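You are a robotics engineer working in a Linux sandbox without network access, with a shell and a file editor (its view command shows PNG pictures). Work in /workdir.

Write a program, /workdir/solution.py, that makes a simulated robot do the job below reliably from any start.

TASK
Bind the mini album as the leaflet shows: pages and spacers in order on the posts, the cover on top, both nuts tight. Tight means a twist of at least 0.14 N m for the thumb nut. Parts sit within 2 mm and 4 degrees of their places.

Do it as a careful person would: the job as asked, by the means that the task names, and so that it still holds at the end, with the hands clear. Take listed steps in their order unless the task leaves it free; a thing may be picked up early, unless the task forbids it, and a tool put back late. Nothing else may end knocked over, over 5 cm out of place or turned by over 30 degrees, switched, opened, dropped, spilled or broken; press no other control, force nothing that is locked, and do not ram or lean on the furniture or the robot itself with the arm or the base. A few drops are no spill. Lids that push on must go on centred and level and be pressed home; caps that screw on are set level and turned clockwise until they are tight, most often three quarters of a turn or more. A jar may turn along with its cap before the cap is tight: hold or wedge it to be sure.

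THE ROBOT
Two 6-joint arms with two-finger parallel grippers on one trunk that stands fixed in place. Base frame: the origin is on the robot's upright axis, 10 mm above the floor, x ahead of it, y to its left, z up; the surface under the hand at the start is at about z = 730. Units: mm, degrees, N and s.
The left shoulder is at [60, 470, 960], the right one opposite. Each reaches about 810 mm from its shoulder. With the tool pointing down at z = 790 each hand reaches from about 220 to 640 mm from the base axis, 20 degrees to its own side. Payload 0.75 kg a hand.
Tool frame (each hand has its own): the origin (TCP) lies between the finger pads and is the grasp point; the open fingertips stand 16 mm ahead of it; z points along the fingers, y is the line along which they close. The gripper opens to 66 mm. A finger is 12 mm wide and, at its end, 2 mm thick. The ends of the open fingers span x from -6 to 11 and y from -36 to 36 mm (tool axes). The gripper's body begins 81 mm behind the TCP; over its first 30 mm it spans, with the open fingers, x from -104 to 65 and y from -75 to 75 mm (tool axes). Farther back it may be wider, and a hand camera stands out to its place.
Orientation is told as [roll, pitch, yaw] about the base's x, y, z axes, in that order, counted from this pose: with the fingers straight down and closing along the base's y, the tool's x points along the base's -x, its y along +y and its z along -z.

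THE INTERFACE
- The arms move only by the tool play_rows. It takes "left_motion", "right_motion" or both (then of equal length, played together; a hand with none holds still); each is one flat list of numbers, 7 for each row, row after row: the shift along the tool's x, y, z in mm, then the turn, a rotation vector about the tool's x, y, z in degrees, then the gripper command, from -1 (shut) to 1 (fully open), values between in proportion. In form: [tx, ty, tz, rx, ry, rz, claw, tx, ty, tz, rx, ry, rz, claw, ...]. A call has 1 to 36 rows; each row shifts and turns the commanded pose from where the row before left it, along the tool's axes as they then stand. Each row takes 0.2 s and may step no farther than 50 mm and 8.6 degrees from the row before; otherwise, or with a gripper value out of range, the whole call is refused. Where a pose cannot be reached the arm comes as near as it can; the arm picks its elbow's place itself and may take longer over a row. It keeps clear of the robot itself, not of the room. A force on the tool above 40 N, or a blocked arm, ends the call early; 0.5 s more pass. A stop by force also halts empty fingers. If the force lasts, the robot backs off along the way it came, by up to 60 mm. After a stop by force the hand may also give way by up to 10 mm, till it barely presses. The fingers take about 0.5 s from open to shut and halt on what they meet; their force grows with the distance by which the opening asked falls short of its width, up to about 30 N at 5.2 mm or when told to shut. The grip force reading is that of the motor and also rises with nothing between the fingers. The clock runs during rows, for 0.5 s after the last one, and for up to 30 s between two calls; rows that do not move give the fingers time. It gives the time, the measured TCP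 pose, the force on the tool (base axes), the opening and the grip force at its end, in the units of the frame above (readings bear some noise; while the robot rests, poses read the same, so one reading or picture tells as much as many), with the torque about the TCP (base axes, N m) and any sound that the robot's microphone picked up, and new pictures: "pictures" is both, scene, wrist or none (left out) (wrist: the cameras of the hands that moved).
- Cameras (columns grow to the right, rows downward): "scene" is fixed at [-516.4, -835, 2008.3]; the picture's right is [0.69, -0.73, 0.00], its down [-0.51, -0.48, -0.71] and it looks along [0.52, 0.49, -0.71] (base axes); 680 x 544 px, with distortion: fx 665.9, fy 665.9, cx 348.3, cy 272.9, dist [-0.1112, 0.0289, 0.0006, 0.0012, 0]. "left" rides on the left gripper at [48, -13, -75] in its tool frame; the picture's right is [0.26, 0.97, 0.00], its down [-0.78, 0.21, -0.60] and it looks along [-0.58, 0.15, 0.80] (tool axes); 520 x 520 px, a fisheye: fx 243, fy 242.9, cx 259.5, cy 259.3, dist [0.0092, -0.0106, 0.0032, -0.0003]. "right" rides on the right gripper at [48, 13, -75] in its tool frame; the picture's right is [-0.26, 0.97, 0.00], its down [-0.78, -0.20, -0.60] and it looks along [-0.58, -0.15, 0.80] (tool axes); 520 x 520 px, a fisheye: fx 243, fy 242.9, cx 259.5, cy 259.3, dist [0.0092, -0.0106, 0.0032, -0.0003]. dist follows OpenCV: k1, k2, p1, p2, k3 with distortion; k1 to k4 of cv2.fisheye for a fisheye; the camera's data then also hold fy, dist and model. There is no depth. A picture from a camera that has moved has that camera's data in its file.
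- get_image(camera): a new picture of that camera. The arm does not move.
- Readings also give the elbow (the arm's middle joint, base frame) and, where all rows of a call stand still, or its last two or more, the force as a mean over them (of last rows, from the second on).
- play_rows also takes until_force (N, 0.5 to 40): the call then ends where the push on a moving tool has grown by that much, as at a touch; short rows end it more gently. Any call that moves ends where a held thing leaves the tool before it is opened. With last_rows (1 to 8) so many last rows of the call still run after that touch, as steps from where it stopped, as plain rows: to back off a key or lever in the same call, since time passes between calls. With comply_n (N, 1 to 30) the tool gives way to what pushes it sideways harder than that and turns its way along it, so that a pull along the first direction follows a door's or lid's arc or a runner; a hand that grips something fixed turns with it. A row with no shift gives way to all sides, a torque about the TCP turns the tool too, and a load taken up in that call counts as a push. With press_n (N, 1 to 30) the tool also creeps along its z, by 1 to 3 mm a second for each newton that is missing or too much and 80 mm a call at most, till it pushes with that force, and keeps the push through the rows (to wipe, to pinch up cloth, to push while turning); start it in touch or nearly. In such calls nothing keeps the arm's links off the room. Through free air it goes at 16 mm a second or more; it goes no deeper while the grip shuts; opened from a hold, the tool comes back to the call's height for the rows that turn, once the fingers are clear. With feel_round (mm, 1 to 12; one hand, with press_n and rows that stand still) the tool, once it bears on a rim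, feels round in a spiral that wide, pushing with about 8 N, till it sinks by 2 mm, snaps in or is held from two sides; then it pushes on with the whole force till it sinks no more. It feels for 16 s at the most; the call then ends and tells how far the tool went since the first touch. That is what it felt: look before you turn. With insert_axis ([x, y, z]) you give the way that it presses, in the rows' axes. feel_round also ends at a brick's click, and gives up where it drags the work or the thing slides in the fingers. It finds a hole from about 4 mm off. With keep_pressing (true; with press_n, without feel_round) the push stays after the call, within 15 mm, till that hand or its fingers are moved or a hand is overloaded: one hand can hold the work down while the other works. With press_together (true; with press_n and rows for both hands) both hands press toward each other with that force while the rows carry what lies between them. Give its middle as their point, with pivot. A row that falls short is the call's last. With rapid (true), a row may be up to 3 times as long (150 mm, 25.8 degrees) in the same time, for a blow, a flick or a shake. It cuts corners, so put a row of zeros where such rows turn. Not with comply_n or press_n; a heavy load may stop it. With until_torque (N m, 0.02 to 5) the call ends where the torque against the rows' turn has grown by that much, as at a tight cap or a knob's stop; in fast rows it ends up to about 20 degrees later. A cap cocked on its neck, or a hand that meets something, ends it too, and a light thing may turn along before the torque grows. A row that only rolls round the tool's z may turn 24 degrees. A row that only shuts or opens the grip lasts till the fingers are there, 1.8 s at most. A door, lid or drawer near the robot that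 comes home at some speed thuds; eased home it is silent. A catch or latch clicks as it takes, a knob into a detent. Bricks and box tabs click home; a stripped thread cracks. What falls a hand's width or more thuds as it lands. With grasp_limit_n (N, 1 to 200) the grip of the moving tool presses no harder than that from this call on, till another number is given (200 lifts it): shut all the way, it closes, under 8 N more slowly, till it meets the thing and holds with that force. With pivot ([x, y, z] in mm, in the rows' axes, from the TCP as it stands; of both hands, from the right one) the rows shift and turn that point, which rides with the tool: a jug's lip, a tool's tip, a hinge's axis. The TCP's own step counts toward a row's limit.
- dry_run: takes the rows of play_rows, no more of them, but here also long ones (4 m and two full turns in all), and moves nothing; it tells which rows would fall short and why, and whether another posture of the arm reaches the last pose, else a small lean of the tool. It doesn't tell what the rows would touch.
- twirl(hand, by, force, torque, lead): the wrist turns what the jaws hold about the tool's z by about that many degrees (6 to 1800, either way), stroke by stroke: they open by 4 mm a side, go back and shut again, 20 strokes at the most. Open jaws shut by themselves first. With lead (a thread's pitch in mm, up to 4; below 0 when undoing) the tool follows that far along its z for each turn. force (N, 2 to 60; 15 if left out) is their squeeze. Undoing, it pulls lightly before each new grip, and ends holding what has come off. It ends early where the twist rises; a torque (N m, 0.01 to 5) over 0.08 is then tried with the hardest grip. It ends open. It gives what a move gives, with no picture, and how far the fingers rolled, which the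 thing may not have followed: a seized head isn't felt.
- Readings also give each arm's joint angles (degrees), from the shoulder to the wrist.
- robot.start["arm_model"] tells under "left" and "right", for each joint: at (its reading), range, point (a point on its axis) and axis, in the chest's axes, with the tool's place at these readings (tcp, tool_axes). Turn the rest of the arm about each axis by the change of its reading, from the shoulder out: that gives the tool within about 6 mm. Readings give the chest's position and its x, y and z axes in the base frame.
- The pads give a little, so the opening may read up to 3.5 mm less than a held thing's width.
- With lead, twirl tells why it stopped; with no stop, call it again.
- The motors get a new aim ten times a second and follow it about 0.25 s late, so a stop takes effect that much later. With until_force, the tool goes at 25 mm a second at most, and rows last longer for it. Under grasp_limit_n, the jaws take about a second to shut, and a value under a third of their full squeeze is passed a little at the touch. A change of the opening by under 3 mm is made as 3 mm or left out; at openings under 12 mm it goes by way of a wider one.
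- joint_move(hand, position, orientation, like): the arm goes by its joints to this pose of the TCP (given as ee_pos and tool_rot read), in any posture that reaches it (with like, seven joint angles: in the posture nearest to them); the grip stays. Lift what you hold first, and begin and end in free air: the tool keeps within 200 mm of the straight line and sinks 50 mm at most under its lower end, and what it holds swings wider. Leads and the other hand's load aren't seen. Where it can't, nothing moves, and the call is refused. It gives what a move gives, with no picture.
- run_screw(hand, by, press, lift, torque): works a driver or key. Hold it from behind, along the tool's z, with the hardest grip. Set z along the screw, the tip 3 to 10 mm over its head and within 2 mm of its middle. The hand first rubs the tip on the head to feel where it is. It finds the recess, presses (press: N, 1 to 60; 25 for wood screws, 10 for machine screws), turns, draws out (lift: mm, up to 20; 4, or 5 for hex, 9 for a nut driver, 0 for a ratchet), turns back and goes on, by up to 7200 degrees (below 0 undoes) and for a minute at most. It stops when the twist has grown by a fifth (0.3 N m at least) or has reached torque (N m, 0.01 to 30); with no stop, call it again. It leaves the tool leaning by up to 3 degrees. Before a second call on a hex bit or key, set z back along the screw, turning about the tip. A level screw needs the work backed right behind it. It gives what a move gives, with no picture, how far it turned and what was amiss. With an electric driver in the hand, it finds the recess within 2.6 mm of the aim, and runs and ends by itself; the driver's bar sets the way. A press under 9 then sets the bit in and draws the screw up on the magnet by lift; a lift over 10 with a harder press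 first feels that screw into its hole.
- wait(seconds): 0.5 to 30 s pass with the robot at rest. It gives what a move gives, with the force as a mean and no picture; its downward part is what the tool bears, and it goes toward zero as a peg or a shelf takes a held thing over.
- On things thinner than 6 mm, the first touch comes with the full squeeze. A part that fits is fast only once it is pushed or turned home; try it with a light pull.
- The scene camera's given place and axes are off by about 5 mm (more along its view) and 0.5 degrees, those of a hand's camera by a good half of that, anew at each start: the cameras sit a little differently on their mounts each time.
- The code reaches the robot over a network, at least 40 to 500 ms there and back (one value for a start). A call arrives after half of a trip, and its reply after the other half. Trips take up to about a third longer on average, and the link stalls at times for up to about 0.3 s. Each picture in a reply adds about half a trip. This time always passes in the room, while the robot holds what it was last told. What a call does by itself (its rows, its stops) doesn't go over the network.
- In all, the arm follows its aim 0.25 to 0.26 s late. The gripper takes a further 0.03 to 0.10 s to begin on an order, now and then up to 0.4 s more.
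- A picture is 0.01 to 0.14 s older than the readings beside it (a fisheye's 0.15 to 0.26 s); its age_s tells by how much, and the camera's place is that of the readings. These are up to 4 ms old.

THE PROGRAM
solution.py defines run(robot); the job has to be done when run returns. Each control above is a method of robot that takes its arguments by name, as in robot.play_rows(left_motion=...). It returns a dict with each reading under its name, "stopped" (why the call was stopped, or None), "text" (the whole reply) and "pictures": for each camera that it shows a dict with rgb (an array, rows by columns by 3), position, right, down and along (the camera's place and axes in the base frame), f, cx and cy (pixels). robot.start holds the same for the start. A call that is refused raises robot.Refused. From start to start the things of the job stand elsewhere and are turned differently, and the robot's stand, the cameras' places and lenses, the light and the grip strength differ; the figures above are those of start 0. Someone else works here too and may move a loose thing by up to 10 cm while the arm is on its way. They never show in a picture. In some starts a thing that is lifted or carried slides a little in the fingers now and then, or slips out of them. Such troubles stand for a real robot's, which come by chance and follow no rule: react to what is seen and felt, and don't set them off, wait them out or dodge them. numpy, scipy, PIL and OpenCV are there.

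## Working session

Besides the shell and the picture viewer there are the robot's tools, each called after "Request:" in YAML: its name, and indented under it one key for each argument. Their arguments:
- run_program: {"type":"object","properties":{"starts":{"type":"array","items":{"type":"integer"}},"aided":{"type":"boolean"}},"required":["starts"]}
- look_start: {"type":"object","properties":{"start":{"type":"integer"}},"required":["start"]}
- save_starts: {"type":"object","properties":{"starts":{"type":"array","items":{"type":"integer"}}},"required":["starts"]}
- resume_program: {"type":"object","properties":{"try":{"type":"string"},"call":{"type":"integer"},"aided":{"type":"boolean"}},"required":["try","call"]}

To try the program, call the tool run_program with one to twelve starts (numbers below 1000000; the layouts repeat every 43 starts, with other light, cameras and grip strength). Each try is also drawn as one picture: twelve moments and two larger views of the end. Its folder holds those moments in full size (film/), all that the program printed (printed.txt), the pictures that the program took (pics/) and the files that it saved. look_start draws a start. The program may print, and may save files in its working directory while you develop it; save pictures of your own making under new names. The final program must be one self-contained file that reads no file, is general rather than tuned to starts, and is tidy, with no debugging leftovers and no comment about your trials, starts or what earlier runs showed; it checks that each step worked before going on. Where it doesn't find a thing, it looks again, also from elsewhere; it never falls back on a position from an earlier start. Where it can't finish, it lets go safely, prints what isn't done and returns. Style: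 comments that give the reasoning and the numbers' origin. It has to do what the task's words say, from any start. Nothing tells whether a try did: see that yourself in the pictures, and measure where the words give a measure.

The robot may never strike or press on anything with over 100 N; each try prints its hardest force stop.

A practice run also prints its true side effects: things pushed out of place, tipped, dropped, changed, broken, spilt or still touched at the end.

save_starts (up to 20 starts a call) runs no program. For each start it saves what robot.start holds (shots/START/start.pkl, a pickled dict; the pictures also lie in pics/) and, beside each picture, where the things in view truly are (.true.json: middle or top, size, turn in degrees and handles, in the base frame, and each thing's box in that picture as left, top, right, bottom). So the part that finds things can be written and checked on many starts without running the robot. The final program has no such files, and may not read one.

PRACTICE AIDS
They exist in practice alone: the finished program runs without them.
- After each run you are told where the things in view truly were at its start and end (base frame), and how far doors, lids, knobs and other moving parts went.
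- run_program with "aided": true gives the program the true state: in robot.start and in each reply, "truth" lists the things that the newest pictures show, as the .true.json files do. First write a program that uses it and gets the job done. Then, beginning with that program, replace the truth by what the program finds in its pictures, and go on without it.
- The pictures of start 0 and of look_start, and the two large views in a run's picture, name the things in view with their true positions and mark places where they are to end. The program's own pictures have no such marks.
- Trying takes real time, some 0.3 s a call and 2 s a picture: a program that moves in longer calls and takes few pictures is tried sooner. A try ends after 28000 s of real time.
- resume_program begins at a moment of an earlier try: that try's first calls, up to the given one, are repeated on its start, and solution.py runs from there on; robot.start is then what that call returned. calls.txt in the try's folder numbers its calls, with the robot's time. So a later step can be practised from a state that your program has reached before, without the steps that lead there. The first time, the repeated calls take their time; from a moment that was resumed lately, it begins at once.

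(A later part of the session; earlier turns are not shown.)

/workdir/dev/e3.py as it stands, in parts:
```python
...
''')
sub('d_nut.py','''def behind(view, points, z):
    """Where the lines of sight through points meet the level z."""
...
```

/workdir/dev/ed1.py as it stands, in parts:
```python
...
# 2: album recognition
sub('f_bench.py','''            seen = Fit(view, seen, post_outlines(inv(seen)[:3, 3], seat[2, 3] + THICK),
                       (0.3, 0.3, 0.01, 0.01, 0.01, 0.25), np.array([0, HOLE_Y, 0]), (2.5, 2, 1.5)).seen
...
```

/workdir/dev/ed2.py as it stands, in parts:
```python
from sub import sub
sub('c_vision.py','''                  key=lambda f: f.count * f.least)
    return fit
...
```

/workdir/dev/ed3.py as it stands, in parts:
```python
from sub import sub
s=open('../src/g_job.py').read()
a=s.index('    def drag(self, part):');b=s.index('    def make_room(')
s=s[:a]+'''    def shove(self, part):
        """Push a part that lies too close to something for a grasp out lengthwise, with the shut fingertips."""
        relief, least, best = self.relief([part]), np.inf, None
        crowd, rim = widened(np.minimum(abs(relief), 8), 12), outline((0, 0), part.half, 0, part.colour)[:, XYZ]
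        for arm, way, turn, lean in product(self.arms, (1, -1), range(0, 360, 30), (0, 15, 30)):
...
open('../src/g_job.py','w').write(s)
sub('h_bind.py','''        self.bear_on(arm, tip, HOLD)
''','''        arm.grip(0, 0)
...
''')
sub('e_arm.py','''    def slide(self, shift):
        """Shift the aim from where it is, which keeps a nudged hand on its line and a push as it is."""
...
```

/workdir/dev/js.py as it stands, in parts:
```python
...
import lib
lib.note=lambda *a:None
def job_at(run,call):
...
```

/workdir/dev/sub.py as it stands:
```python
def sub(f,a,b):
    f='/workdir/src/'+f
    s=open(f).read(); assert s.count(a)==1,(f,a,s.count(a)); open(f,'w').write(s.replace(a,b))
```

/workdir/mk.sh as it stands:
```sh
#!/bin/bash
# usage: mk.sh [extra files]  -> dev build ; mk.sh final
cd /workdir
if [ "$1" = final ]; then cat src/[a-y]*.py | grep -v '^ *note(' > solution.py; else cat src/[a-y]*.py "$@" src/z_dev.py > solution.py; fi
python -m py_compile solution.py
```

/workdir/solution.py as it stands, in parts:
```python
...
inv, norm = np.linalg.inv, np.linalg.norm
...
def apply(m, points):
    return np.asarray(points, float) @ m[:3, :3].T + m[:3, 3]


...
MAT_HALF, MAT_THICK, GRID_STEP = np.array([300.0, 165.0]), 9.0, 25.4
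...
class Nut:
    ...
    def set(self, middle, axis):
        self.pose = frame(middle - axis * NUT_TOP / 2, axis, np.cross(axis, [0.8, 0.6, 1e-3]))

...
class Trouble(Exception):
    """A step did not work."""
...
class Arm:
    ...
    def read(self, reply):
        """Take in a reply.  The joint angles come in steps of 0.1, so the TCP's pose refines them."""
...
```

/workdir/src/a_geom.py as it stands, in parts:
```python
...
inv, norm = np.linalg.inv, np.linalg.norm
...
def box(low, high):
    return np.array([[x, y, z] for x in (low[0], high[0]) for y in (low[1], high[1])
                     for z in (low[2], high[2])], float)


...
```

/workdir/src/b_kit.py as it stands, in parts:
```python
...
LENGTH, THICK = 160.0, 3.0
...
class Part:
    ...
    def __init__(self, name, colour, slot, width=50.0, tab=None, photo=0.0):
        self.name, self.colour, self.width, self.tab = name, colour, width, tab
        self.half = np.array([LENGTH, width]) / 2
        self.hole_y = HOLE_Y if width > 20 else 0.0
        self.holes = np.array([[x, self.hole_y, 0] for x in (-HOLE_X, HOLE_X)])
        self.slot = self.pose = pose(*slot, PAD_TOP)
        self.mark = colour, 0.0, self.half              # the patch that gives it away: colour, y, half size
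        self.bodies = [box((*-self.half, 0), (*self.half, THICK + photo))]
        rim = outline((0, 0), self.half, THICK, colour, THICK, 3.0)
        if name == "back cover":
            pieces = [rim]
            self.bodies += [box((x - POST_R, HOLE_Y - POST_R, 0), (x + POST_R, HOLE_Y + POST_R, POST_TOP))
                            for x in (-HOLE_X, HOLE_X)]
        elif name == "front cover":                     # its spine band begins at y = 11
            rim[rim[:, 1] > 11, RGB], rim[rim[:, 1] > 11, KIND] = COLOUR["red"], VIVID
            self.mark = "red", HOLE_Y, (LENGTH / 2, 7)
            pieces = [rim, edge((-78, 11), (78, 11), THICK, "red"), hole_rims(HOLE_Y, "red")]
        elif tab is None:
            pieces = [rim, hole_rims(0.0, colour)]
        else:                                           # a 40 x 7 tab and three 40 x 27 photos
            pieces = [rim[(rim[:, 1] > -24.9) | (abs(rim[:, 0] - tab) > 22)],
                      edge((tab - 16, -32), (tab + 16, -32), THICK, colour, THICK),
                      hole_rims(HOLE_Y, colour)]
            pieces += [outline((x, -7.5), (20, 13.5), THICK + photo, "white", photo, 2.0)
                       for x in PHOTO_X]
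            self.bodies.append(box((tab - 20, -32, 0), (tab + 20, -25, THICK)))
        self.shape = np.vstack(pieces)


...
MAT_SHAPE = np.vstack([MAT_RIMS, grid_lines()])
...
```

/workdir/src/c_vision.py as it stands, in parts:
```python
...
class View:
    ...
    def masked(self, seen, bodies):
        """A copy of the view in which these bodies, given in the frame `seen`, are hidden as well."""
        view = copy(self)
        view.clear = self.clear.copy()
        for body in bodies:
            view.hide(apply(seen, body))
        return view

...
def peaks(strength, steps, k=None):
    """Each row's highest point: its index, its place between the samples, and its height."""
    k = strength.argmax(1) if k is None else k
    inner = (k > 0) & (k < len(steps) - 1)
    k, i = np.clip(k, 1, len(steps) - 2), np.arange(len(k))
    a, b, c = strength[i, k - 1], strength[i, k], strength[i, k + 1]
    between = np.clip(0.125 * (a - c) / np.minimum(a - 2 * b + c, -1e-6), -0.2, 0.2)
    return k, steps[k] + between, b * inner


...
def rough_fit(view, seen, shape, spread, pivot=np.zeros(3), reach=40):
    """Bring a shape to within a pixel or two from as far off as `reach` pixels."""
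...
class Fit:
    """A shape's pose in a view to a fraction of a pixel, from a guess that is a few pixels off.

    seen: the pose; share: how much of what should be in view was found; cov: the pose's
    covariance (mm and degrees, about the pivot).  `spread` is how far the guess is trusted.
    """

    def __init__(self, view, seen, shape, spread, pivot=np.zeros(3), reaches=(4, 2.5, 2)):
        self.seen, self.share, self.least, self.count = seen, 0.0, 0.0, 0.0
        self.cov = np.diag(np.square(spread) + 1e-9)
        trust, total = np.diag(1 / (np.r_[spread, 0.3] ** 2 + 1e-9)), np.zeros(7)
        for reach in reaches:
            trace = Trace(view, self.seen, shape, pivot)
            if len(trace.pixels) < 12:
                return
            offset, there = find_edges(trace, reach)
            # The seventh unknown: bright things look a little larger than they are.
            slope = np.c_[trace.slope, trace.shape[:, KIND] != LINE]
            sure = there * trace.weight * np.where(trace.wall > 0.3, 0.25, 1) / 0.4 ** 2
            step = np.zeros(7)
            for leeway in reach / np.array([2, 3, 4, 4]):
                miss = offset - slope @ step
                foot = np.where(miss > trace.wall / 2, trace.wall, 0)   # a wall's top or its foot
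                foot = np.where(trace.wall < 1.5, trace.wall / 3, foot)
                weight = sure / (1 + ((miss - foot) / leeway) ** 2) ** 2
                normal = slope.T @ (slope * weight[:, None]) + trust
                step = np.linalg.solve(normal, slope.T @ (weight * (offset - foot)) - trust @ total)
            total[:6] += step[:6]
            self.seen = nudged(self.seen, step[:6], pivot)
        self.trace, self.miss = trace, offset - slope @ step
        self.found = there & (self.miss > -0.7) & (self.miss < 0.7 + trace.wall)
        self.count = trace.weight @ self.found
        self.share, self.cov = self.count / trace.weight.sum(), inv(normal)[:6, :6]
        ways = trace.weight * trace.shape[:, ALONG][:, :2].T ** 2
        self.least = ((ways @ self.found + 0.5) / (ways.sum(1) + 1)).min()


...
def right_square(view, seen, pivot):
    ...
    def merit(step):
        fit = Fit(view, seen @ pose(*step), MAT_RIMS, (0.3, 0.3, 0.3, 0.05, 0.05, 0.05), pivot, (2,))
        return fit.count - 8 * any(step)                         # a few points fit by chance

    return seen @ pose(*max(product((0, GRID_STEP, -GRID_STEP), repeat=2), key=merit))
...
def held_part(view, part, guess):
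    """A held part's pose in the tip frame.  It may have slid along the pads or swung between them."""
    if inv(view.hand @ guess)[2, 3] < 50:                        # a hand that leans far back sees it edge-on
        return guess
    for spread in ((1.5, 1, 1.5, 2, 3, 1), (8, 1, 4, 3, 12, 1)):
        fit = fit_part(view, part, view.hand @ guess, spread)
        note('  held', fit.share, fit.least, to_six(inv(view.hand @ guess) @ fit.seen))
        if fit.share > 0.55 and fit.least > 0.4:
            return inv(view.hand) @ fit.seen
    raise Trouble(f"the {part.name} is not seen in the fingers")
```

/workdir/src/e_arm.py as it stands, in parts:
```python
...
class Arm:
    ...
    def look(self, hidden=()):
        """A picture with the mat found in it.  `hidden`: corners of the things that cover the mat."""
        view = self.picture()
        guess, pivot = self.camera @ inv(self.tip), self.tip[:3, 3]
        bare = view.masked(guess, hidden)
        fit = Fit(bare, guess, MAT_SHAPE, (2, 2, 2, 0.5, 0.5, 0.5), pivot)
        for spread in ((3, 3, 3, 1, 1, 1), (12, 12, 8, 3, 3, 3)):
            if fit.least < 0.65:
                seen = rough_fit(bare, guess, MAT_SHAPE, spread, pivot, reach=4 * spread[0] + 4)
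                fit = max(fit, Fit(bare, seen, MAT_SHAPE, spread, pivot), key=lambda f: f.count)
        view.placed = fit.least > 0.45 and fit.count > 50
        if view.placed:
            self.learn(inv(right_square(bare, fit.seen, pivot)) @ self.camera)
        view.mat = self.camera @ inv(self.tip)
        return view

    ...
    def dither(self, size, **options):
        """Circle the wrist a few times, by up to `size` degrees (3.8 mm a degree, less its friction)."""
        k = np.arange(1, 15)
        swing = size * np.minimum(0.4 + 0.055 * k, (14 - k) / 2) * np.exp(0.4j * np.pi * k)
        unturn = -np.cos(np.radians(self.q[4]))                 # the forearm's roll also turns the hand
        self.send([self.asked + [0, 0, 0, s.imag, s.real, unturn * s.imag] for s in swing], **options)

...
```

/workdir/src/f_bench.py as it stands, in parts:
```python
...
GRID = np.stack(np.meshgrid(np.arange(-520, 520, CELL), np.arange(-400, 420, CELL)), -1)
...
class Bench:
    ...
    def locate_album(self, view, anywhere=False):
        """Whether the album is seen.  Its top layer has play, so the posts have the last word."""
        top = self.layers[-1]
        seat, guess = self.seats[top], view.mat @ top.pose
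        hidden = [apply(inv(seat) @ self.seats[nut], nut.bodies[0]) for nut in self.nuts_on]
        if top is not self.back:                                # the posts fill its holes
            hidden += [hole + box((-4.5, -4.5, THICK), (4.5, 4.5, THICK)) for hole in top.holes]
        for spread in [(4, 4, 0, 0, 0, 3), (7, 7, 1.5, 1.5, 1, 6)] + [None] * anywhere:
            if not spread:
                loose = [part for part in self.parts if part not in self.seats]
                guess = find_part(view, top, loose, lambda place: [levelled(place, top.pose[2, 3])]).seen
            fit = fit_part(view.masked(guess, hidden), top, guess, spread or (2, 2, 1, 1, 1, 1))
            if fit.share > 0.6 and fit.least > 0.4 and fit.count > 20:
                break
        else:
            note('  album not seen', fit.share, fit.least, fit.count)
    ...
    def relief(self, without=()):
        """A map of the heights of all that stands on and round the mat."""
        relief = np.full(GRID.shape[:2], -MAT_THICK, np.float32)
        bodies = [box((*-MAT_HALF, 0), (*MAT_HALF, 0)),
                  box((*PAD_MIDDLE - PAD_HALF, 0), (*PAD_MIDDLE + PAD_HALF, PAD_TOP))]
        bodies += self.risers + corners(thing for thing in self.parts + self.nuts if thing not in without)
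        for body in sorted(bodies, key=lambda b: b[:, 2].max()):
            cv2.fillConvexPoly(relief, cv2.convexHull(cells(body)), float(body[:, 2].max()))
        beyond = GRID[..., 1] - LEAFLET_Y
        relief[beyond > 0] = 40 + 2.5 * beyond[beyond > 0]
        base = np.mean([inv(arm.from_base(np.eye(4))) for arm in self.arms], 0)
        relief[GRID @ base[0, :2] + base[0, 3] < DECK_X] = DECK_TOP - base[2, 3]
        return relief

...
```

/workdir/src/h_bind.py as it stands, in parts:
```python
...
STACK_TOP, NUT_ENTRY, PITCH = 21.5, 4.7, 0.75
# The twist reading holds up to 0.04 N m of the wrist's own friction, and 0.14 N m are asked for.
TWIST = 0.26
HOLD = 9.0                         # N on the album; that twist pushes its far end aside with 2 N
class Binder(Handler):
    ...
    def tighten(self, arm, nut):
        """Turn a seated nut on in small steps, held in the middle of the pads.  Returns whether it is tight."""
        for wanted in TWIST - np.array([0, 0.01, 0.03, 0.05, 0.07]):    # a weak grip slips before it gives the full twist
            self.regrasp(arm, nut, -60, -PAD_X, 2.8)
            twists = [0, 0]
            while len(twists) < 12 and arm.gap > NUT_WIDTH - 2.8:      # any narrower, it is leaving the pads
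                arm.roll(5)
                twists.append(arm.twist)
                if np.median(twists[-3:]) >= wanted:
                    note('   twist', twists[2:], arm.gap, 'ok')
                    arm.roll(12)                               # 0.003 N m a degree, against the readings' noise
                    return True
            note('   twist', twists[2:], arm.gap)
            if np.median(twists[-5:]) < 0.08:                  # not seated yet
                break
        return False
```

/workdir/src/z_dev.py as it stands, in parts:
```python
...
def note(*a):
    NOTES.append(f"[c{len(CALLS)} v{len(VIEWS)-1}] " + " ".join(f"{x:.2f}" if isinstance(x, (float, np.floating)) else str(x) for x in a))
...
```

```bash
cd /workdir/dev && python - <<'E'
from sub import sub
sub('c_vision.py','''        return fit.count - 8 * any(step)                         # a few points fit by chance
''','''        return fit.count - 14 * any(step)                        # a fit of under 12 points counts none
''')
sub('e_arm.py','''        for spread in ((3, 3, 3, 1, 1, 1), (12, 12, 8, 3, 3, 3)):
            if fit.least < 0.65:
                seen = rough_fit(bare, guess, MAT_SHAPE, spread, pivot, reach=4 * spread[0] + 4)
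''','''        for spread, anew in (((3, 3, 3, 1, 1, 1), 1), ((12, 12, 8, 3, 3, 3), 1), ((12, 12, 1, 0.3, 0.3, 0.3), 0)):
            if fit.least < 0.65:
                seen = rough_fit(bare, guess if anew else fit.seen, MAT_SHAPE, spread, pivot, 4 * spread[0] + 4)
''')
sub('c_vision.py','''            return inv(view.hand) @ fit.seen
    raise''','''            return inv(view.hand) @ fit.seen
        view = view.masked(view.hand @ guess, part.plugs)
    raise''')
sub('b_kit.py','''        self.slot = self.pose''','''        self.plugs = [hole + box((-4.5, -4.5, THICK), (4.5, 4.5, THICK)) for hole in self.holes]     # what posts hide
        self.slot = self.pose''')
sub('f_bench.py','''        if top is not self.back:                                # the posts fill its holes
            hidden += [hole + box((-4.5, -4.5, THICK), (4.5, 4.5, THICK)) for hole in top.holes]
''','''        if top is not self.back:
            hidden += top.plugs
''')
E
cd ..; ./mk.sh; cat dev/sim.py | head -70; sed -n '/c241 /,/c254 v89/p' runs/053_start51/notes.txt | cut -c1-130 | sed -n 4,12p
```

```text
"""Kinematic dry run with perfect perception."""
import sys,pickle,glob,time,json,os,traceback
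LOG=[]
def note(*a): LOG.append(" ".join(f"{x:.2f}" if isinstance(x,(float,np.floating)) else str(x) for x in a))
exec(''.join(open(f).read() for f in sorted(glob.glob('/workdir/src/[a-y]*.py'))))
np.set_printoptions(suppress=True,precision=1,linewidth=200)
def truths(s):
    T={}
    for c in ['scene','left','right']:
        for t in json.load(open(f'/workdir/shots/{s}/pics/000_{c}.true.json'))['things']: T[(t['name'],tuple(t['centre']))]=t
    b=[t for t in T.values() if t['name']=='album project board'][0]
    return pose(*b['centre'][:2],b['foot_top_z'][1]-8)@rot_z(b['yaw']),list(T.values())
class V: placed=True
class R:
    class Refused(Exception): pass
W={}
def play(self,rows,picture=False,**o):
    self.parked=False;W['calls']+=1
    self.reply=dict(stopped=None,**{self.hand+'_ft_torque':[0,0,.3 if abs(rows[-1][5])==5 or W['turn']>2100 else 0] if rows else [0]*3,self.hand+'_ft_force':0})
    if rows and o.get('until_torque'): W['turn']+=sum(r[5] for r in rows)
    self.q=self.asked.copy(); 
    if self.claw>-1: self.gap=(self.claw+1)*33
    elif not W.get('in'+self.hand): self.gap=0
    if self.claw>-1: W['in'+self.hand]=False
_send=Arm.send
def send(self,aims,still=0,picture=False,**o):
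    job=W['job'];q0=self.q.copy()
    if len(aims):
        rel=job.relief([self.held]+W.get('target',[])+[n for n in job.nuts if n in job.seats and norm((n.middle-self.tip[:3,3])[:2])<12]);worst=(99,None);near=999;wh=99
        other=job.arms[self.side>0];op=apply(other.tip,hand_points(round(other.gap)))
        gap=round(self.gap if self.claw==-1 else (self.claw+1)*33)
        for q in aims:
            self.q=np.array(q);t=self.tip
            h=headroom(rel,t,gap)
            if self.held:
                b=self.held.bodies[0];P=np.array([[x,y,z] for x in np.linspace(b[:,0].min(),b[:,0].max(),25) for y in np.linspace(b[:,1].min(),b[:,1].max(),7) for z in (0,b[:,2].max())])*(1 if self.held in job.parts else [.6,.6,1])
                P=apply(t@self.in_hand,P);hh=(P[:,2]-height_at(rel,P))
                st=[f.name for f in traceback.extract_stack()]
                if 'work_down' not in st: wh=min(wh,hh.min())
            if h<worst[0]: worst=(h,t[:3,3])
            near=min(near,norm(apply(t,hand_points(gap))[:,None]-op,axis=-1).min())
            lim=min((q-LOWEST).min(),(HIGHEST-q).min())
        if worst[0]<-3.5 or wh<-2 or near<25: W['warn'].append(f"{self.hand} {'>'.join(f.name for f in traceback.extract_stack()[-7:-2])} hand {worst[0]:.0f} {worst[1]} held {wh:.0f} other {near:.0f}")
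    self.q=q0;_send(self,aims,still,picture,**o)
_sink=Arm.sink
def sink(self,d,**o):
    if sys._getframe(1).f_code.co_name=='steady': d-=1
    _sink(self,d,**o)
Arm.sink=sink;Arm.press=lambda *a:None
Arm.play=play;Arm.send=send
Arm.friction=lambda s,q:(np.zeros(6),np.zeros(6))
def calibrate(s,arm):
    arm.mat=W['mat'];arm.other.park();arm.move(arm.from_base(pose(380,150*arm.side,960)@rot_z(-90*arm.side)));return V
def look(s,arm):
    W['pics']+=1
    if arm.held: arm.held.pose=arm.tip@arm.in_hand
    return V
def search(s,part,views=()):
    if not views: assert list(s.close_views(part.pose[:3,3],100,[-20])) or W['warn'].append('no close view '+part.name) or 1
def search_nuts(s,*a): s.nuts=W['nuts']
def examine(s,nut):
    n=len(list(s.close_views(nut.middle,50,(45,-60,-10))))
    if n<3: W['warn'].append(f'examine {n} views')
    if n<2: raise Trouble('few views')
_put=Handler.put
def put(s,arm,place):
    t=arm.held;W['target']=[t];_put(s,arm,place);W['target']=[]
    if t in s.nuts:
        m,a=t.middle,t.pose[:3,2];tilt=tilt_of(t.pose)
        a=UP if tilt<22 else -UP if tilt>140 else unit(a*[1,1,0]) if tilt>62 else unit(a*[1,1,0])*np.sin(np.radians(43))+UP*np.cos(np.radians(43))
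[c242 v83]   nut 1.36 [-40.83 187.49  -2.  ] [-0.15 -0.42  0.  ]
[c243 v84]   nut 1.33 [-40.77 187.24  -2.  ] [ 0.07 -0.26  0.  ]
[c244 v84]   at [-0.65 -0.28 -0.8   0.17  0.26  0.25]
[c245 v85]   nut 1.28 [-3.33 -0.02  3.94] [ 0.88 -0.02 -0.  ]
[c247 v86]   nut 1.01 [-3.32 -0.02  3.94] [ 0.   -0.02  0.  ]
[c254 v89]   examine 3 [124.55 -67.09 -35.35] [-0.87 -0.43  0.23] -0.66
```

```bash
cd /workdir && python - <<'E'
s=open('src/a_geom.py').read()
if not s.startswith('"""'):
    open('src/a_geom.py','w').write('''"""Binds the mini album: pages and spacers in order on the posts, the cover on top, both nuts tight.

The arms' readings are some degrees off, while a hole has under a millimetre of play on its post.
So all places are taken relative to the cutting mat, whose grid the hand cameras see, and each
picture also refines a model of the arm's errors.

1. Each hand finds how its camera sits, where the mat lies, and the parts on it.
2. The back cover is laid where both hands can work upright over it.
3. Each layer is taken by its edges, measured in the fingers, threaded on and seen to lie flat.
4. Each nut is stood upright if need be, set on its post, run down and tightened, while the other
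   hand holds the album still.

A step that fails raises Trouble.  The hands then let go, look anew for what may have been dropped
or moved, and go on from there.
"""

'''+s)
E
./mk.sh final; python -m pyflakes solution.py 2>&1 | head; awk 'length>120{print FILENAME": "FNR": "length}' solution.py; wc -l solution.py; grep -n -i -E "note|trial|earlier|debug|truth|pickle|open\(" solution.py
python - <<'E'
import ast,re,collections
src=open('/workdir/solution.py').read();t=ast.parse(src)
load=collections.Counter();store=set()
for n in ast.walk(t):
    if isinstance(n,ast.Attribute): (store.add(n.attr) if isinstance(n.ctx,ast.Store) else load.update([n.attr]))
    if isinstance(n,ast.Name) and isinstance(n.ctx,ast.Load): load.update([n.id])
    if isinstance(n,(ast.FunctionDef,ast.ClassDef)): store.add(n.name)
for n in t.body:
    if isinstance(n,ast.Assign): store|={x.id for x in ast.walk(n) if isinstance(x,ast.Name) and isinstance(x.ctx,ast.Store)}
    if isinstance(n,(ast.Import,ast.ImportFrom)): store|={a.asname or a.name for a in n.names}
print('never read:',sorted(s for s in store if not load[s]))
for f in ast.walk(t):
    if isinstance(f,ast.FunctionDef):
        st={x.id for x in ast.walk(f) if isinstance(x,ast.Name) and isinstance(x.ctx,ast.Store)}|{a.arg for a in f.args.args}
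        ld={x.id for x in ast.walk(f) if isinstance(x,ast.Name) and isinstance(x.ctx,ast.Load)}
        if st-ld-{'_','self'}: print(f.name,st-ld-{'_','self'})
E
grep -n -E "dither\(|settle\(.*=|\.miss|\.found|\.trace|peaks\(|\.shown" solution.py | cut -c1-130
```

```text
python3.13: No module named pyflakes
solution.py: 1477: 122
solution.py: 2018: 122
2134 solution.py
1053:        The joints stick and slip by about a millimetre, so this goes by trial.  The wrist takes
never read: ['__init__', 'run']
374:def peaks(strength, steps, k=None):
420:    k, offset, height = peaks(gaussian_filter1d(strength, 1, axis=1, mode="nearest"), steps)
455:        self.trace, self.miss = trace, offset - slope @ step
456:        self.found = there & (self.miss > -0.7) & (self.miss < 0.7 + trace.wall)
457:        self.count = trace.weight @ self.found
460:        self.least = ((ways @ self.found + 0.5) / (ways.sum(1) + 1)).min()
481:        k, offset, height = peaks(rise, steps)
667:        self.shown, self.light = shown[:, :48].mean(), np.log(view.soft[..., 0] + 10)
1050:    def settle(self, goal, near, tries=4, points=((0, 0, 0),), above=1.5):
1081:    def dither(self, size, **options):
1555:        arm.settle(grasp.before(tip), grasp.near, above=4)
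1748:        arm.settle(raised(tip, 28), 1.0, above=4)
1772:                arm.dither(sizes.pop(0))
1803:            arm.settle(tip(2), 1.5, 2, apply(arm.in_hand, holes), above=4)
1985:            arm.settle(tip, 1.3, 3, above=3)
2002:                    arm.other.dither(shakes.pop(0))
```

```bash
cd /workdir/dev && python - <<'E'
from sub import sub
sub('c_vision.py','def peaks(strength, steps, k=None):','def peaks(strength, steps):')
sub('c_vision.py','k = strength.argmax(1) if k is None else k','k = strength.argmax(1)')
sub('d_nut.py','self.shown, self.light = shown[:, :48].mean(), np.log','self.light = np.log')
sub('c_vision.py','''    seen: the pose; share: how much of what should be in view was found; cov: the pose's
    covariance (mm and degrees, about the pivot).  `spread` is how far the guess is trusted.
''','''    `spread` is how far the guess is trusted (mm and degrees, about the pivot).
    seen: the pose; count: the edge points found; share: their part of those that should be in
    view; least: that share for the edges along x or along y, whichever is less.
''')
sub('c_vision.py','''        self.cov = np.diag(np.square(spread) + 1e-9)
''','')
sub('c_vision.py','''        self.trace, self.miss = trace, offset - slope @ step
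        self.found = there & (self.miss > -0.7) & (self.miss < 0.7 + trace.wall)
        self.count = trace.weight @ self.found
        self.share, self.cov = self.count / trace.weight.sum(), inv(normal)[:6, :6]
''','''        miss = offset - slope @ step
        found = there & (miss > -0.7) & (miss < 0.7 + trace.wall)
        note(keep=(self, trace, found))
        self.count = trace.weight @ found
        self.share = self.count / trace.weight.sum()
''')
sub('c_vision.py','ways @ self.found','ways @ found')
sub('z_dev.py','''def note(*a):
''','''def note(*a, keep=None):
    if keep: keep[0].trace, keep[0].found = keep[1:]; return
''')
sub('e_arm.py','def dither(self, size, **options):','def dither(self, size):')
sub('e_arm.py','for s in swing], **options)','for s in swing])')
sub('e_arm.py','''        The joints stick and slip by about a millimetre, so this goes by trial.  The wrist takes
        most of a nudge toward or from the shoulder, as it slips the least.  Returns the nudges made.
        """
        for count in range(tries + 1):
            miss = apply(goal, points) - apply(self.tip, points)
            if count == tries or (norm(miss[:, :2], axis=1).max() < near and miss[:, 2].mean() > -above):
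                return count
''','''        The joints stick and slip by about a millimetre, so it may take several nudges.  The wrist
        makes most of one toward or from the shoulder, as it slips the least.
        """
        for _ in range(tries):
            miss = apply(goal, points) - apply(self.tip, points)
            if norm(miss[:, :2], axis=1).max() < near and miss[:, 2].mean() > -above:
                return
''')
sub('h_bind.py','''        for wanted in TWIST - np.array([0, 0.01, 0.03, 0.05, 0.07]):    # a weak grip slips before it gives the full twist
''','''        for wanted in TWIST - np.array([0, 0.01, 0.03, 0.05, 0.07]):    # a weak grip slips short of the full twist
''')
sub('f_bench.py','''        relief = np.full(GRID.shape[:2], -MAT_THICK, np.float32)''','''        relief = np.full(GRID.shape[:2], -MAT_THICK, np.float32)''')
E
sed -i 's/lib.note=lambda \*a:None/lib.note=lambda *a,keep=None:keep and keep[0].__dict__.update(trace=keep[1],found=keep[2])/' js.py; sed -i 's/^def note(\*a):/def note(*a,keep=None):/' sim.py; cd ..; ./mk.sh final; awk 'length>120{print FNR": "$0}' solution.py; grep -n "def test\|^class \|^# ----" solution.py | wc -l
```

```text
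1477:                   part.width + tab, lean + 4 * abs(tip) + abs(x) + 5 * (16 - play), near=1.0 if tab or play < 16 else 1.5,
22
```

```bash
cd /workdir/dev && python - <<'E'
from sub import sub
sub('g_job.py','''                  part.width + tab, lean + 4 * abs(tip) + abs(x) + 5 * (16 - play), near=1.0 if tab or play < 16 else 1.5,
                  give=3.5 + lean / 10 - abs(tip) / 4, play=play)''','''                  part.width + tab, lean + 4 * abs(tip) + abs(x) + 5 * (16 - play),
                  near=1.0 if tab or play < 16 else 1.5, give=3.5 + lean / 10 - abs(tip) / 4, play=play)''')
sub('h_bind.py','''# The twist reading holds up to 0.04 N m of the wrist's own friction, and 0.14 N m are asked for.
''','''# 0.14 N m are asked for.  The reading also holds some 0.05 of the wrist's own friction and 0.03 of
# noise.  It is taken right after a turn, before the pads creep and let the twist off.
''')
E
cd ..; ./mk.sh; cd dev; timeout 300 python sim.py 12 19 2>&1 | tail -3 | cut -c1-160
```

```text
12 ok bac:l0 blu:r16 fir:r0 yel:l0 sec:l0 gre:l0 fro:r0 thu:l20 ->0 thu:l0 thu:r45 ->0 thu:r0 c259 p94 4s
19 ok bac:l0 blu:r30 fir:r0 yel:l0 sec:l0 gre:l0 fro:r0 thu:l0 thu:l30 ->0 thu:r0 c245 p87 3s
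```

Request:
run_program:
  starts: [52,53,54,55,56,57,58,59,60,61]

```text
start 52: the program ran to its end; ended at 736 s after 348 calls; force stops 0; side effects: none; picture: runs/054_start52/film.png
truly, at the start (base frame, mm): album back cover middle [455.0, -7.0, 774.0], turned -103.0 degrees; album page middle [453.0, -217.0, 762.0], turned -103.0 degrees; spacer strip middle [385.0, 220.0, 760.0], turned -103.0 degrees; album page middle [459.0, 203.0, 762.0], turned -103.0 degrees; spacer strip middle [291.0, -179.0, 760.0], turned -103.0 degrees; album page middle [547.0, 182.0, 760.0], turned -103.0 degrees; album front cover middle [369.0, -197.0, 760.0], turned -103.0 degrees; thumb nut middle [573.0, -7.0, 751.0], turned 114.0 degrees; thumb nut middle [569.0, -157.0, 749.0], turned 93.0 degrees; album project board middle [396.0, 7.0, 750.0], turned -103.0 degrees; tree layer middle [385.0, -591.0, 801.0], turned -103.0 degrees; scalloped mount middle [431.0, -602.0, 801.0], turned -103.0 degrees; battery light bar middle [339.0, -581.0, 759.0], turned -103.0 degrees; album leaflet middle [729.0, -46.0, 875.0], turned -101.0 degrees; grass layer middle [481.0, -614.0, 801.0], turned -103.0 degrees
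truly, at the end (base frame, mm): album back cover middle [263.0, 12.0, 766.0], turned -109.0 degrees; album page middle [260.0, 13.0, 757.0], turned -109.0 degrees; spacer strip middle [280.0, 5.0, 764.0], turned -109.0 degrees; album page middle [259.0, 13.0, 763.0], turned -109.0 degrees; spacer strip middle [280.0, 6.0, 758.0], turned -109.0 degrees; album page middle [260.0, 12.0, 768.0], turned -109.0 degrees; album front cover middle [263.0, 11.0, 771.0], turned -109.0 degrees; thumb nut middle [298.0, 58.0, 779.0], turned 140.0 degrees; thumb nut middle [262.0, -46.0, 779.0], turned -20.0 degrees; tree layer middle [385.0, -591.0, 801.0], turned -103.0 degrees; scalloped mount middle [431.0, -602.0, 801.0], turned -103.0 degrees; battery light bar middle [339.0, -581.0, 759.0], turned -103.0 degrees; grass layer middle [481.0, -614.0, 801.0], turned -103.0 degrees; sky layer middle [525.0, -624.0, 801.0], turned -103.0 degrees; light box case middle [362.0, -797.0, 804.0], turned -103.0 degrees; album project board middle [396.0, 7.0, 750.0], turned -103.0 degrees
Trying again: the right arm was stopped (stopped in row 5 (right hand): the held thing left the tool).
The album is bound and both nuts are tight.

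start 53: the program ran to its end; ended at 742 s after 346 calls; force stops 0; side effects: none; picture: runs/054_start53/film.png
truly, at the start (base frame, mm): album back cover middle [472.0, 5.0, 769.0], turned -76.0 degrees; album page middle [567.0, -182.0, 756.0], turned -76.0 degrees; spacer strip middle [305.0, 174.0, 755.0], turned -76.0 degrees; album page middle [379.0, 193.0, 756.0], turned -76.0 degrees; spacer strip middle [406.0, -223.0, 755.0], turned -76.0 degrees; album page middle [466.0, 215.0, 755.0], turned -76.0 degrees; album front cover middle [484.0, -204.0, 755.0], turned -76.0 degrees; thumb nut middle [344.0, -103.0, 752.0], turned 54.0 degrees; thumb nut middle [304.0, -128.0, 752.0], turned -32.0 degrees; album project board middle [414.0, -10.0, 745.0], turned -76.0 degrees
truly, at the end (base frame, mm): album back cover middle [284.0, -5.0, 761.0], turned -78.0 degrees; album page middle [281.0, -6.0, 751.0], turned -78.0 degrees; spacer strip middle [302.0, -1.0, 759.0], turned -78.0 degrees; album page middle [281.0, -6.0, 757.0], turned -78.0 degrees; spacer strip middle [302.0, -2.0, 753.0], turned -78.0 degrees; album page middle [281.0, -6.0, 762.0], turned -78.0 degrees; album front cover middle [285.0, -5.0, 765.0], turned -78.0 degrees; thumb nut middle [290.0, 52.0, 773.0], turned 68.0 degrees; thumb nut middle [313.0, -55.0, 773.0], turned 18.0 degrees; battery light bar middle [623.0, -559.0, 753.0], turned -78.0 degrees; tree layer middle [669.0, -549.0, 795.0], turned -78.0 degrees; scalloped mount middle [715.0, -538.0, 795.0], turned -78.0 degrees
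Trying again: the right arm was stopped (stopped in row 10 (right hand): the held thing left the tool).
Trying again: the right arm was stopped (stopped in row 5 (right hand): the held thing left the tool).
The album is bound and both nuts are tight.

start 54: the program ran to its end; ended at 818 s after 386 calls; force stops 0; side effects: none; picture: runs/054_start54/film.png
truly, at the start (base frame, mm): album back cover middle [282.0, 180.0, 770.0], turned 116.0 degrees; album page middle [559.0, -2.0, 766.0], turned -76.0 degrees; spacer strip middle [299.0, 356.0, 764.0], turned -76.0 degrees; album page middle [373.0, 374.0, 766.0], turned -76.0 degrees; spacer strip middle [397.0, -42.0, 764.0], turned -76.0 degrees; album page middle [460.0, 396.0, 764.0], turned -76.0 degrees; album front cover middle [475.0, -23.0, 764.0], turned -76.0 degrees; thumb nut middle [564.0, 319.0, 752.0], turned 94.0 degrees; thumb nut middle [315.0, -49.0, 761.0], turned 50.0 degrees; album project board middle [406.0, 171.0, 754.0], turned -76.0 degrees
truly, at the end (base frame, mm): album back cover middle [314.0, -11.0, 770.0], turned -82.0 degrees; album page middle [310.0, -12.0, 760.0], turned -82.0 degrees; spacer strip middle [331.0, -9.0, 768.0], turned -82.0 degrees; album page middle [310.0, -11.0, 767.0], turned -82.0 degrees; spacer strip middle [331.0, -9.0, 762.0], turned -82.0 degrees; album page middle [310.0, -12.0, 771.0], turned -82.0 degrees; album front cover middle [314.0, -11.0, 774.0], turned -82.0 degrees; thumb nut middle [324.0, 46.0, 782.0], turned 3.0 degrees; thumb nut middle [339.0, -63.0, 782.0], turned 31.0 degrees; album project board middle [406.0, 171.0, 754.0], turned -76.0 degrees; battery light bar middle [623.0, -378.0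, 762.0], turned -76.0 degrees; tree layer middle [669.0, -366.0, 804.0], turned -76.0 degrees; scalloped mount middle [715.0, -355.0, 805.0], turned -76.0 degrees
Trying again: the left arm was stopped (stopped in row 23 (left hand): the held thing left the tool).
Trying again: the left arm was stopped (stopped in row 6 (left hand): the held thing left the tool).
The album is bound and both nuts are tight.

start 55: the program ran to its end; ended at 793 s after 346 calls; force stops 0; side effects: none; picture: runs/054_start55/film.png
truly, at the start (base frame, mm): album back cover middle [441.0, 106.0, 775.0], turned -77.0 degrees; album page middle [532.0, -84.0, 763.0], turned -77.0 degrees; spacer strip middle [278.0, 279.0, 761.0], turned -77.0 degrees; album page middle [353.0, 296.0, 763.0], turned -77.0 degrees; spacer strip middle [369.0, -121.0, 761.0], turned -77.0 degrees; album page middle [440.0, 316.0, 761.0], turned -77.0 degrees; album front cover middle [447.0, -103.0, 761.0], turned -77.0 degrees; thumb nut middle [604.0, 0.0, 749.0], turned 9.0 degrees; thumb nut middle [571.0, 114.0, 749.0], turned 135.0 degrees; album project board middle [382.0, 93.0, 751.0], turned -77.0 degrees; album leaflet middle [702.0, 154.0, 875.0], turned -76.0 degrees; battery light bar middle [595.0, -459.0, 760.0], turned -78.0 degrees; tree layer middle [640.0, -449.0, 802.0], turned -78.0 degrees; scalloped mount middle [687.0, -439.0, 802.0], turned -78.0 degrees
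truly, at the end (base frame, mm): album back cover middle [281.0, -7.0, 767.0], turned -85.0 degrees; album page middle [277.0, -8.0, 758.0], turned -85.0 degrees; spacer strip middle [299.0, -6.0, 765.0], turned -85.0 degrees; album page middle [277.0, -8.0, 764.0], turned -85.0 degrees; spacer strip middle [299.0, -6.0, 759.0], turned -85.0 degrees; album page middle [277.0, -8.0, 768.0], turned -85.0 degrees; album front cover middle [281.0, -7.0, 771.0], turned -85.0 degrees; thumb nut middle [304.0, -60.0, 779.0], turned 111.0 degrees; thumb nut middle [294.0, 49.0, 779.0], turned 42.0 degrees; battery light bar middle [595.0, -459.0, 760.0], turned -78.0 degrees; tree layer middle [640.0, -449.0, 802.0], turned -78.0 degrees; album project board middle [382.0, 93.0, 751.0], turned -77.0 degrees; scalloped mount middle [687.0, -439.0, 802.0], turned -78.0 degrees; grass layer middle [737.0, -428.0, 802.0], turned -78.0 degrees; album leaflet middle [702.0, 154.0, 875.0], turned -76.0 degrees
The album is bound and both nuts are tight.

start 56: the program ran to its end; ended at 726 s after 355 calls; force stops 0; side effects: none; picture: runs/054_start56/film.png
truly, at the start (base frame, mm): album back cover middle [513.0, -50.0, 781.0], turned -82.0 degrees; album page middle [587.0, -247.0, 768.0], turned -82.0 degrees; spacer strip middle [367.0, 137.0, 767.0], turned -82.0 degrees; album page middle [442.0, 147.0, 768.0], turned -82.0 degrees; spacer strip middle [422.0, -269.0, 767.0], turned -82.0 degrees; album page middle [532.0, 160.0, 767.0], turned -82.0 degrees; album front cover middle [501.0, -258.0, 767.0], turned -82.0 degrees; thumb nut middle [324.0, -147.0, 764.0], turned 135.0 degrees; thumb nut middle [669.0, -148.0, 755.0],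 turned 143.0 degrees; album project board middle [454.0, -58.0, 757.0], turned -82.0 degrees
truly, at the end (base frame, mm): album back cover middle [317.0, -12.0, 773.0], turned -86.0 degrees; album page middle [313.0, -12.0, 763.0], turned -86.0 degrees; spacer strip middle [335.0, -10.0, 771.0], turned -86.0 degrees; album page middle [313.0, -12.0, 769.0], turned -86.0 degrees; spacer strip middle [335.0, -10.0, 765.0], turned -85.0 degrees; album page middle [314.0, -13.0, 774.0], turned -86.0 degrees; album front cover middle [317.0, -12.0, 777.0], turned -86.0 degrees; thumb nut middle [330.0, 44.0, 785.0], turned 82.0 degrees; battery light bar middle [620.0, -624.0, 765.0], turned -82.0 degrees; tree layer middle [666.0, -618.0, 807.0], turned -82.0 degrees; album project board middle [454.0, -58.0, 757.0], turned -82.0 degrees; scalloped mount middle [714.0, -611.0, 807.0], turned -82.0 degrees
The album is bound and both nuts are tight.

start 57: the program ran to its end; ended at 706 s after 307 calls; force stops 0; side effects: none; picture: runs/054_start57/film.png
truly, at the start (base frame, mm): album back cover middle [509.0, 50.0, 775.0], turned -93.0 degrees; album page middle [544.0, -157.0, 763.0], turned -93.0 degrees; spacer strip middle [401.0, 262.0, 762.0], turned -93.0 degrees; album page middle [477.0, 257.0, 763.0], turned -93.0 degrees; spacer strip middle [378.0, -148.0, 762.0], turned -93.0 degrees; album page middle [567.0, 252.0, 762.0], turned -93.0 degrees; album front cover middle [458.0, -152.0, 762.0], turned -93.0 degrees; thumb nut middle [655.0, 53.0, 750.0], turned 110.0 degrees; thumb nut middle [319.0, 225.0, 759.0], turned -143.0 degrees; album project board middle [449.0, 54.0, 752.0], turned -93.0 degrees
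truly, at the end (base frame, mm): album back cover middle [321.0, 1.0, 767.0], turned -95.0 degrees; album page middle [317.0, 2.0, 758.0], turned -95.0 degrees; album page middle [317.0, 1.0, 764.0], turned -95.0 degrees; album page middle [317.0, 2.0, 769.0], turned -95.0 degrees; album front cover middle [321.0, 2.0, 772.0], turned -95.0 degrees; thumb nut middle [655.0, 53.0, 750.0], turned 110.0 degrees; thumb nut middle [343.0, 55.0, 780.0], turned -167.0 degrees; battery light bar middle [496.0, -535.0, 760.0], turned -93.0 degrees; tree layer middle [542.0, -538.0, 802.0], turned -93.0 degrees; scalloped mount middle [590.0, -540.0, 802.0], turned -93.0 degrees; grass layer middle [641.0, -543.0, 802.0], turned -93.0 degrees; sky layer middle [686.0, -546.0, 802.0], turned -93.0 degrees; album project board middle [449.0, 54.0, 752.0], turned -93.0 degrees; light box case middle [555.0, -744.0, 805.0], turned -93.0 degrees
Trying again: the thumb nut is out of reach.
Trying again: the thumb nut is out of reach.
Trying again: the thumb nut is out of reach.
Trying again: the thumb nut is out of reach.
Trying again: the thumb nut is out of reach.
Trying again: the thumb nut is out of reach.
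Trying again: the thumb nut is out of reach.
Not done: 1 of the 2 nuts not tight; the thumb nut is out of reach.

start 58: the program ran to its end; ended at 796 s after 365 calls; force stops 0; side effects: none; picture: runs/054_start58/film.png
truly, at the start (base frame, mm): album back cover middle [513.0, 95.0, 775.0], turned -77.0 degrees; album page middle [604.0, -95.0, 763.0], turned -77.0 degrees; spacer strip middle [351.0, 268.0, 761.0], turned -77.0 degrees; album page middle [426.0, 285.0, 763.0], turned -77.0 degrees; spacer strip middle [442.0, -132.0, 761.0], turned -77.0 degrees; album page middle [513.0, 305.0, 761.0], turned -77.0 degrees; album front cover middle [520.0, -114.0, 761.0], turned -77.0 degrees; thumb nut middle [355.0, -44.0, 758.0], turned 75.0 degrees; thumb nut middle [353.0, -100.0, 758.0], turned 178.0 degrees; album project board middle [455.0, 81.0, 751.0], turned -77.0 degrees
truly, at the end (base frame, mm): album page middle [339.0, 8.0, 758.0], turned -82.0 degrees; album page middle [340.0, 8.0, 764.0], turned -82.0 degrees; album page middle [340.0, 8.0, 768.0], turned -82.0 degrees; album front cover middle [343.0, 8.0, 771.0], turned -82.0 degrees; thumb nut middle [368.0, -44.0, 779.0], turned 115.0 degrees; thumb nut middle [353.0, 65.0, 779.0], turned 147.0 degrees; battery light bar middle [656.0, -466.0, 760.0], turned -78.0 degrees; album project board middle [455.0, 82.0, 751.0], turned -77.0 degrees; tree layer middle [702.0, -456.0, 802.0], turned -78.0 degrees; scalloped mount middle [748.0, -446.0, 802.0], turned -78.0 degrees
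The album is bound and both nuts are tight.

start 59: the program ran to its end; ended at 631 s after 326 calls; force stops 0; side effects: none; picture: runs/054_start59/film.png
truly, at the start (base frame, mm): album back cover middle [507.0, -36.0, 762.0], turned -76.0 degrees; album page middle [601.0, -224.0, 750.0], turned -76.0 degrees; spacer strip middle [342.0, 135.0, 749.0], turned -76.0 degrees; album page middle [417.0, 153.0, 750.0], turned -76.0 degrees; spacer strip middle [439.0, -263.0, 749.0], turned -76.0 degrees; album page middle [504.0, 175.0, 749.0], turned -76.0 degrees; album front cover middle [517.0, -244.0, 749.0], turned -76.0 degrees; thumb nut middle [320.0, -41.0, 746.0], turned -120.0 degrees; thumb nut middle [275.0, 171.0, 746.0], turned -66.0 degrees; album project board middle [449.0, -50.0, 739.0], turned -76.0 degrees
truly, at the end (base frame, mm): album back cover middle [310.0, -5.0, 754.0], turned -81.0 degrees; album page middle [306.0, -6.0, 745.0], turned -81.0 degrees; spacer strip middle [328.0, -1.0, 753.0], turned -81.0 degrees; album page middle [306.0, -5.0, 751.0], turned -81.0 degrees; spacer strip middle [328.0, -2.0, 747.0], turned -81.0 degrees; album page middle [307.0, -5.0, 756.0], turned -80.0 degrees; album front cover middle [310.0, -5.0, 759.0], turned -81.0 degrees; thumb nut middle [337.0, -56.0, 767.0], turned 137.0 degrees; thumb nut middle [319.0, 53.0, 767.0], turned -68.0 degrees; album project board middle [449.0, -49.0, 739.0], turned -76.0 degrees; battery light bar middle [661.0, -601.0, 747.0], turned -76.0 degrees
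The album is bound and both nuts are tight.

start 60: the program ran to its end; ended at 801 s after 354 calls; force stops 0; side effects: none; picture: runs/054_start60/film.png
truly, at the start (base frame, mm): album back cover middle [398.0, 97.0, 758.0], turned 68.0 degrees; album page middle [548.0, -343.0, 754.0], turned -101.0 degrees; spacer strip middle [460.0, 91.0, 752.0], turned -101.0 degrees; album page middle [535.0, 77.0, 754.0], turned -101.0 degrees; spacer strip middle [384.0, -312.0, 752.0], turned -101.0 degrees; album page middle [624.0, 60.0, 752.0], turned -101.0 degrees; album front cover middle [463.0, -327.0, 752.0], turned -101.0 degrees; thumb nut middle [608.0, -328.0, 750.0], turned 54.0 degrees; thumb nut middle [334.0, -253.0, 750.0], turned 100.0 degrees; album project board middle [481.0, -122.0, 742.0], turned -101.0 degrees; album leaflet middle [813.0, -105.0, 867.0], turned -104.0 degrees
truly, at the end (base frame, mm): album back cover middle [365.0, 1.0, 758.0], turned -103.0 degrees; album page middle [361.0, 2.0, 749.0], turned -104.0 degrees; album page middle [361.0, 3.0, 755.0], turned -104.0 degrees; album page middle [362.0, 2.0, 760.0], turned -103.0 degrees; album front cover middle [365.0, 1.0, 763.0], turned -103.0 degrees; thumb nut middle [395.0, 51.0, 771.0], turned 45.0 degrees; thumb nut middle [370.0, -56.0, 771.0], turned 135.0 degrees; album project board middle [481.0, -122.0, 742.0], turned -101.0 degrees; battery light bar middle [460.0, -712.0, 751.0], turned -99.0 degrees; tree layer middle [506.0, -719.0, 793.0], turned -99.0 degrees; scalloped mount middle [554.0, -727.0, 793.0], turned -99.0 degrees
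Trying again: a nut is not where it was.
Trying again: a nut is not where it was.
The album is bound and both nuts are tight.

start 61: the program ran to its end; ended at 747 s after 341 calls; force stops 0; side effects: none; picture: runs/054_start61/film.png
truly, at the start (base frame, mm): album back cover middle [519.0, -136.0, 768.0], turned -101.0 degrees; album page middle [525.0, -346.0, 756.0], turned -101.0 degrees; spacer strip middle [440.0, 88.0, 754.0], turned -101.0 degrees; album page middle [515.0, 73.0, 756.0], turned -101.0 degrees; spacer strip middle [362.0, -314.0, 754.0], turned -101.0 degrees; album page middle [603.0, 56.0, 754.0], turned -101.0 degrees; album front cover middle [440.0, -330.0, 754.0], turned -101.0 degrees; thumb nut middle [673.0, -103.0, 742.0], turned -139.0 degrees; thumb nut middle [623.0, -203.0, 744.0], turned -36.0 degrees; album project board middle [460.0, -125.0, 744.0], turned -101.0 degrees
truly, at the end (base frame, mm): album back cover middle [355.0, -2.0, 760.0], turned -107.0 degrees; album page middle [352.0, -1.0, 751.0], turned -107.0 degrees; spacer strip middle [373.0, -7.0, 758.0], turned -107.0 degrees; album page middle [352.0, -1.0, 757.0], turned -107.0 degrees; spacer strip middle [373.0, -7.0, 752.0], turned -107.0 degrees; album page middle [352.0, -1.0, 761.0], turned -107.0 degrees; album front cover middle [356.0, -2.0, 764.0], turned -107.0 degrees; thumb nut middle [388.0, 46.0, 772.0], turned 153.0 degrees; thumb nut middle [357.0, -60.0, 772.0], turned -170.0 degrees; album project board middle [460.0, -125.0, 744.0], turned -101.0 degrees; battery light bar middle [426.0, -714.0, 753.0], turned -101.0 degrees; tree layer middle [472.0, -723.0, 795.0], turned -101.0 degrees; scalloped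 mount middle [519.0, -732.0, 795.0], turned -101.0 degrees; grass layer middle [569.0, -742.0, 795.0], turned -101.0 degrees
The album is bound and both nuts are tight.
```

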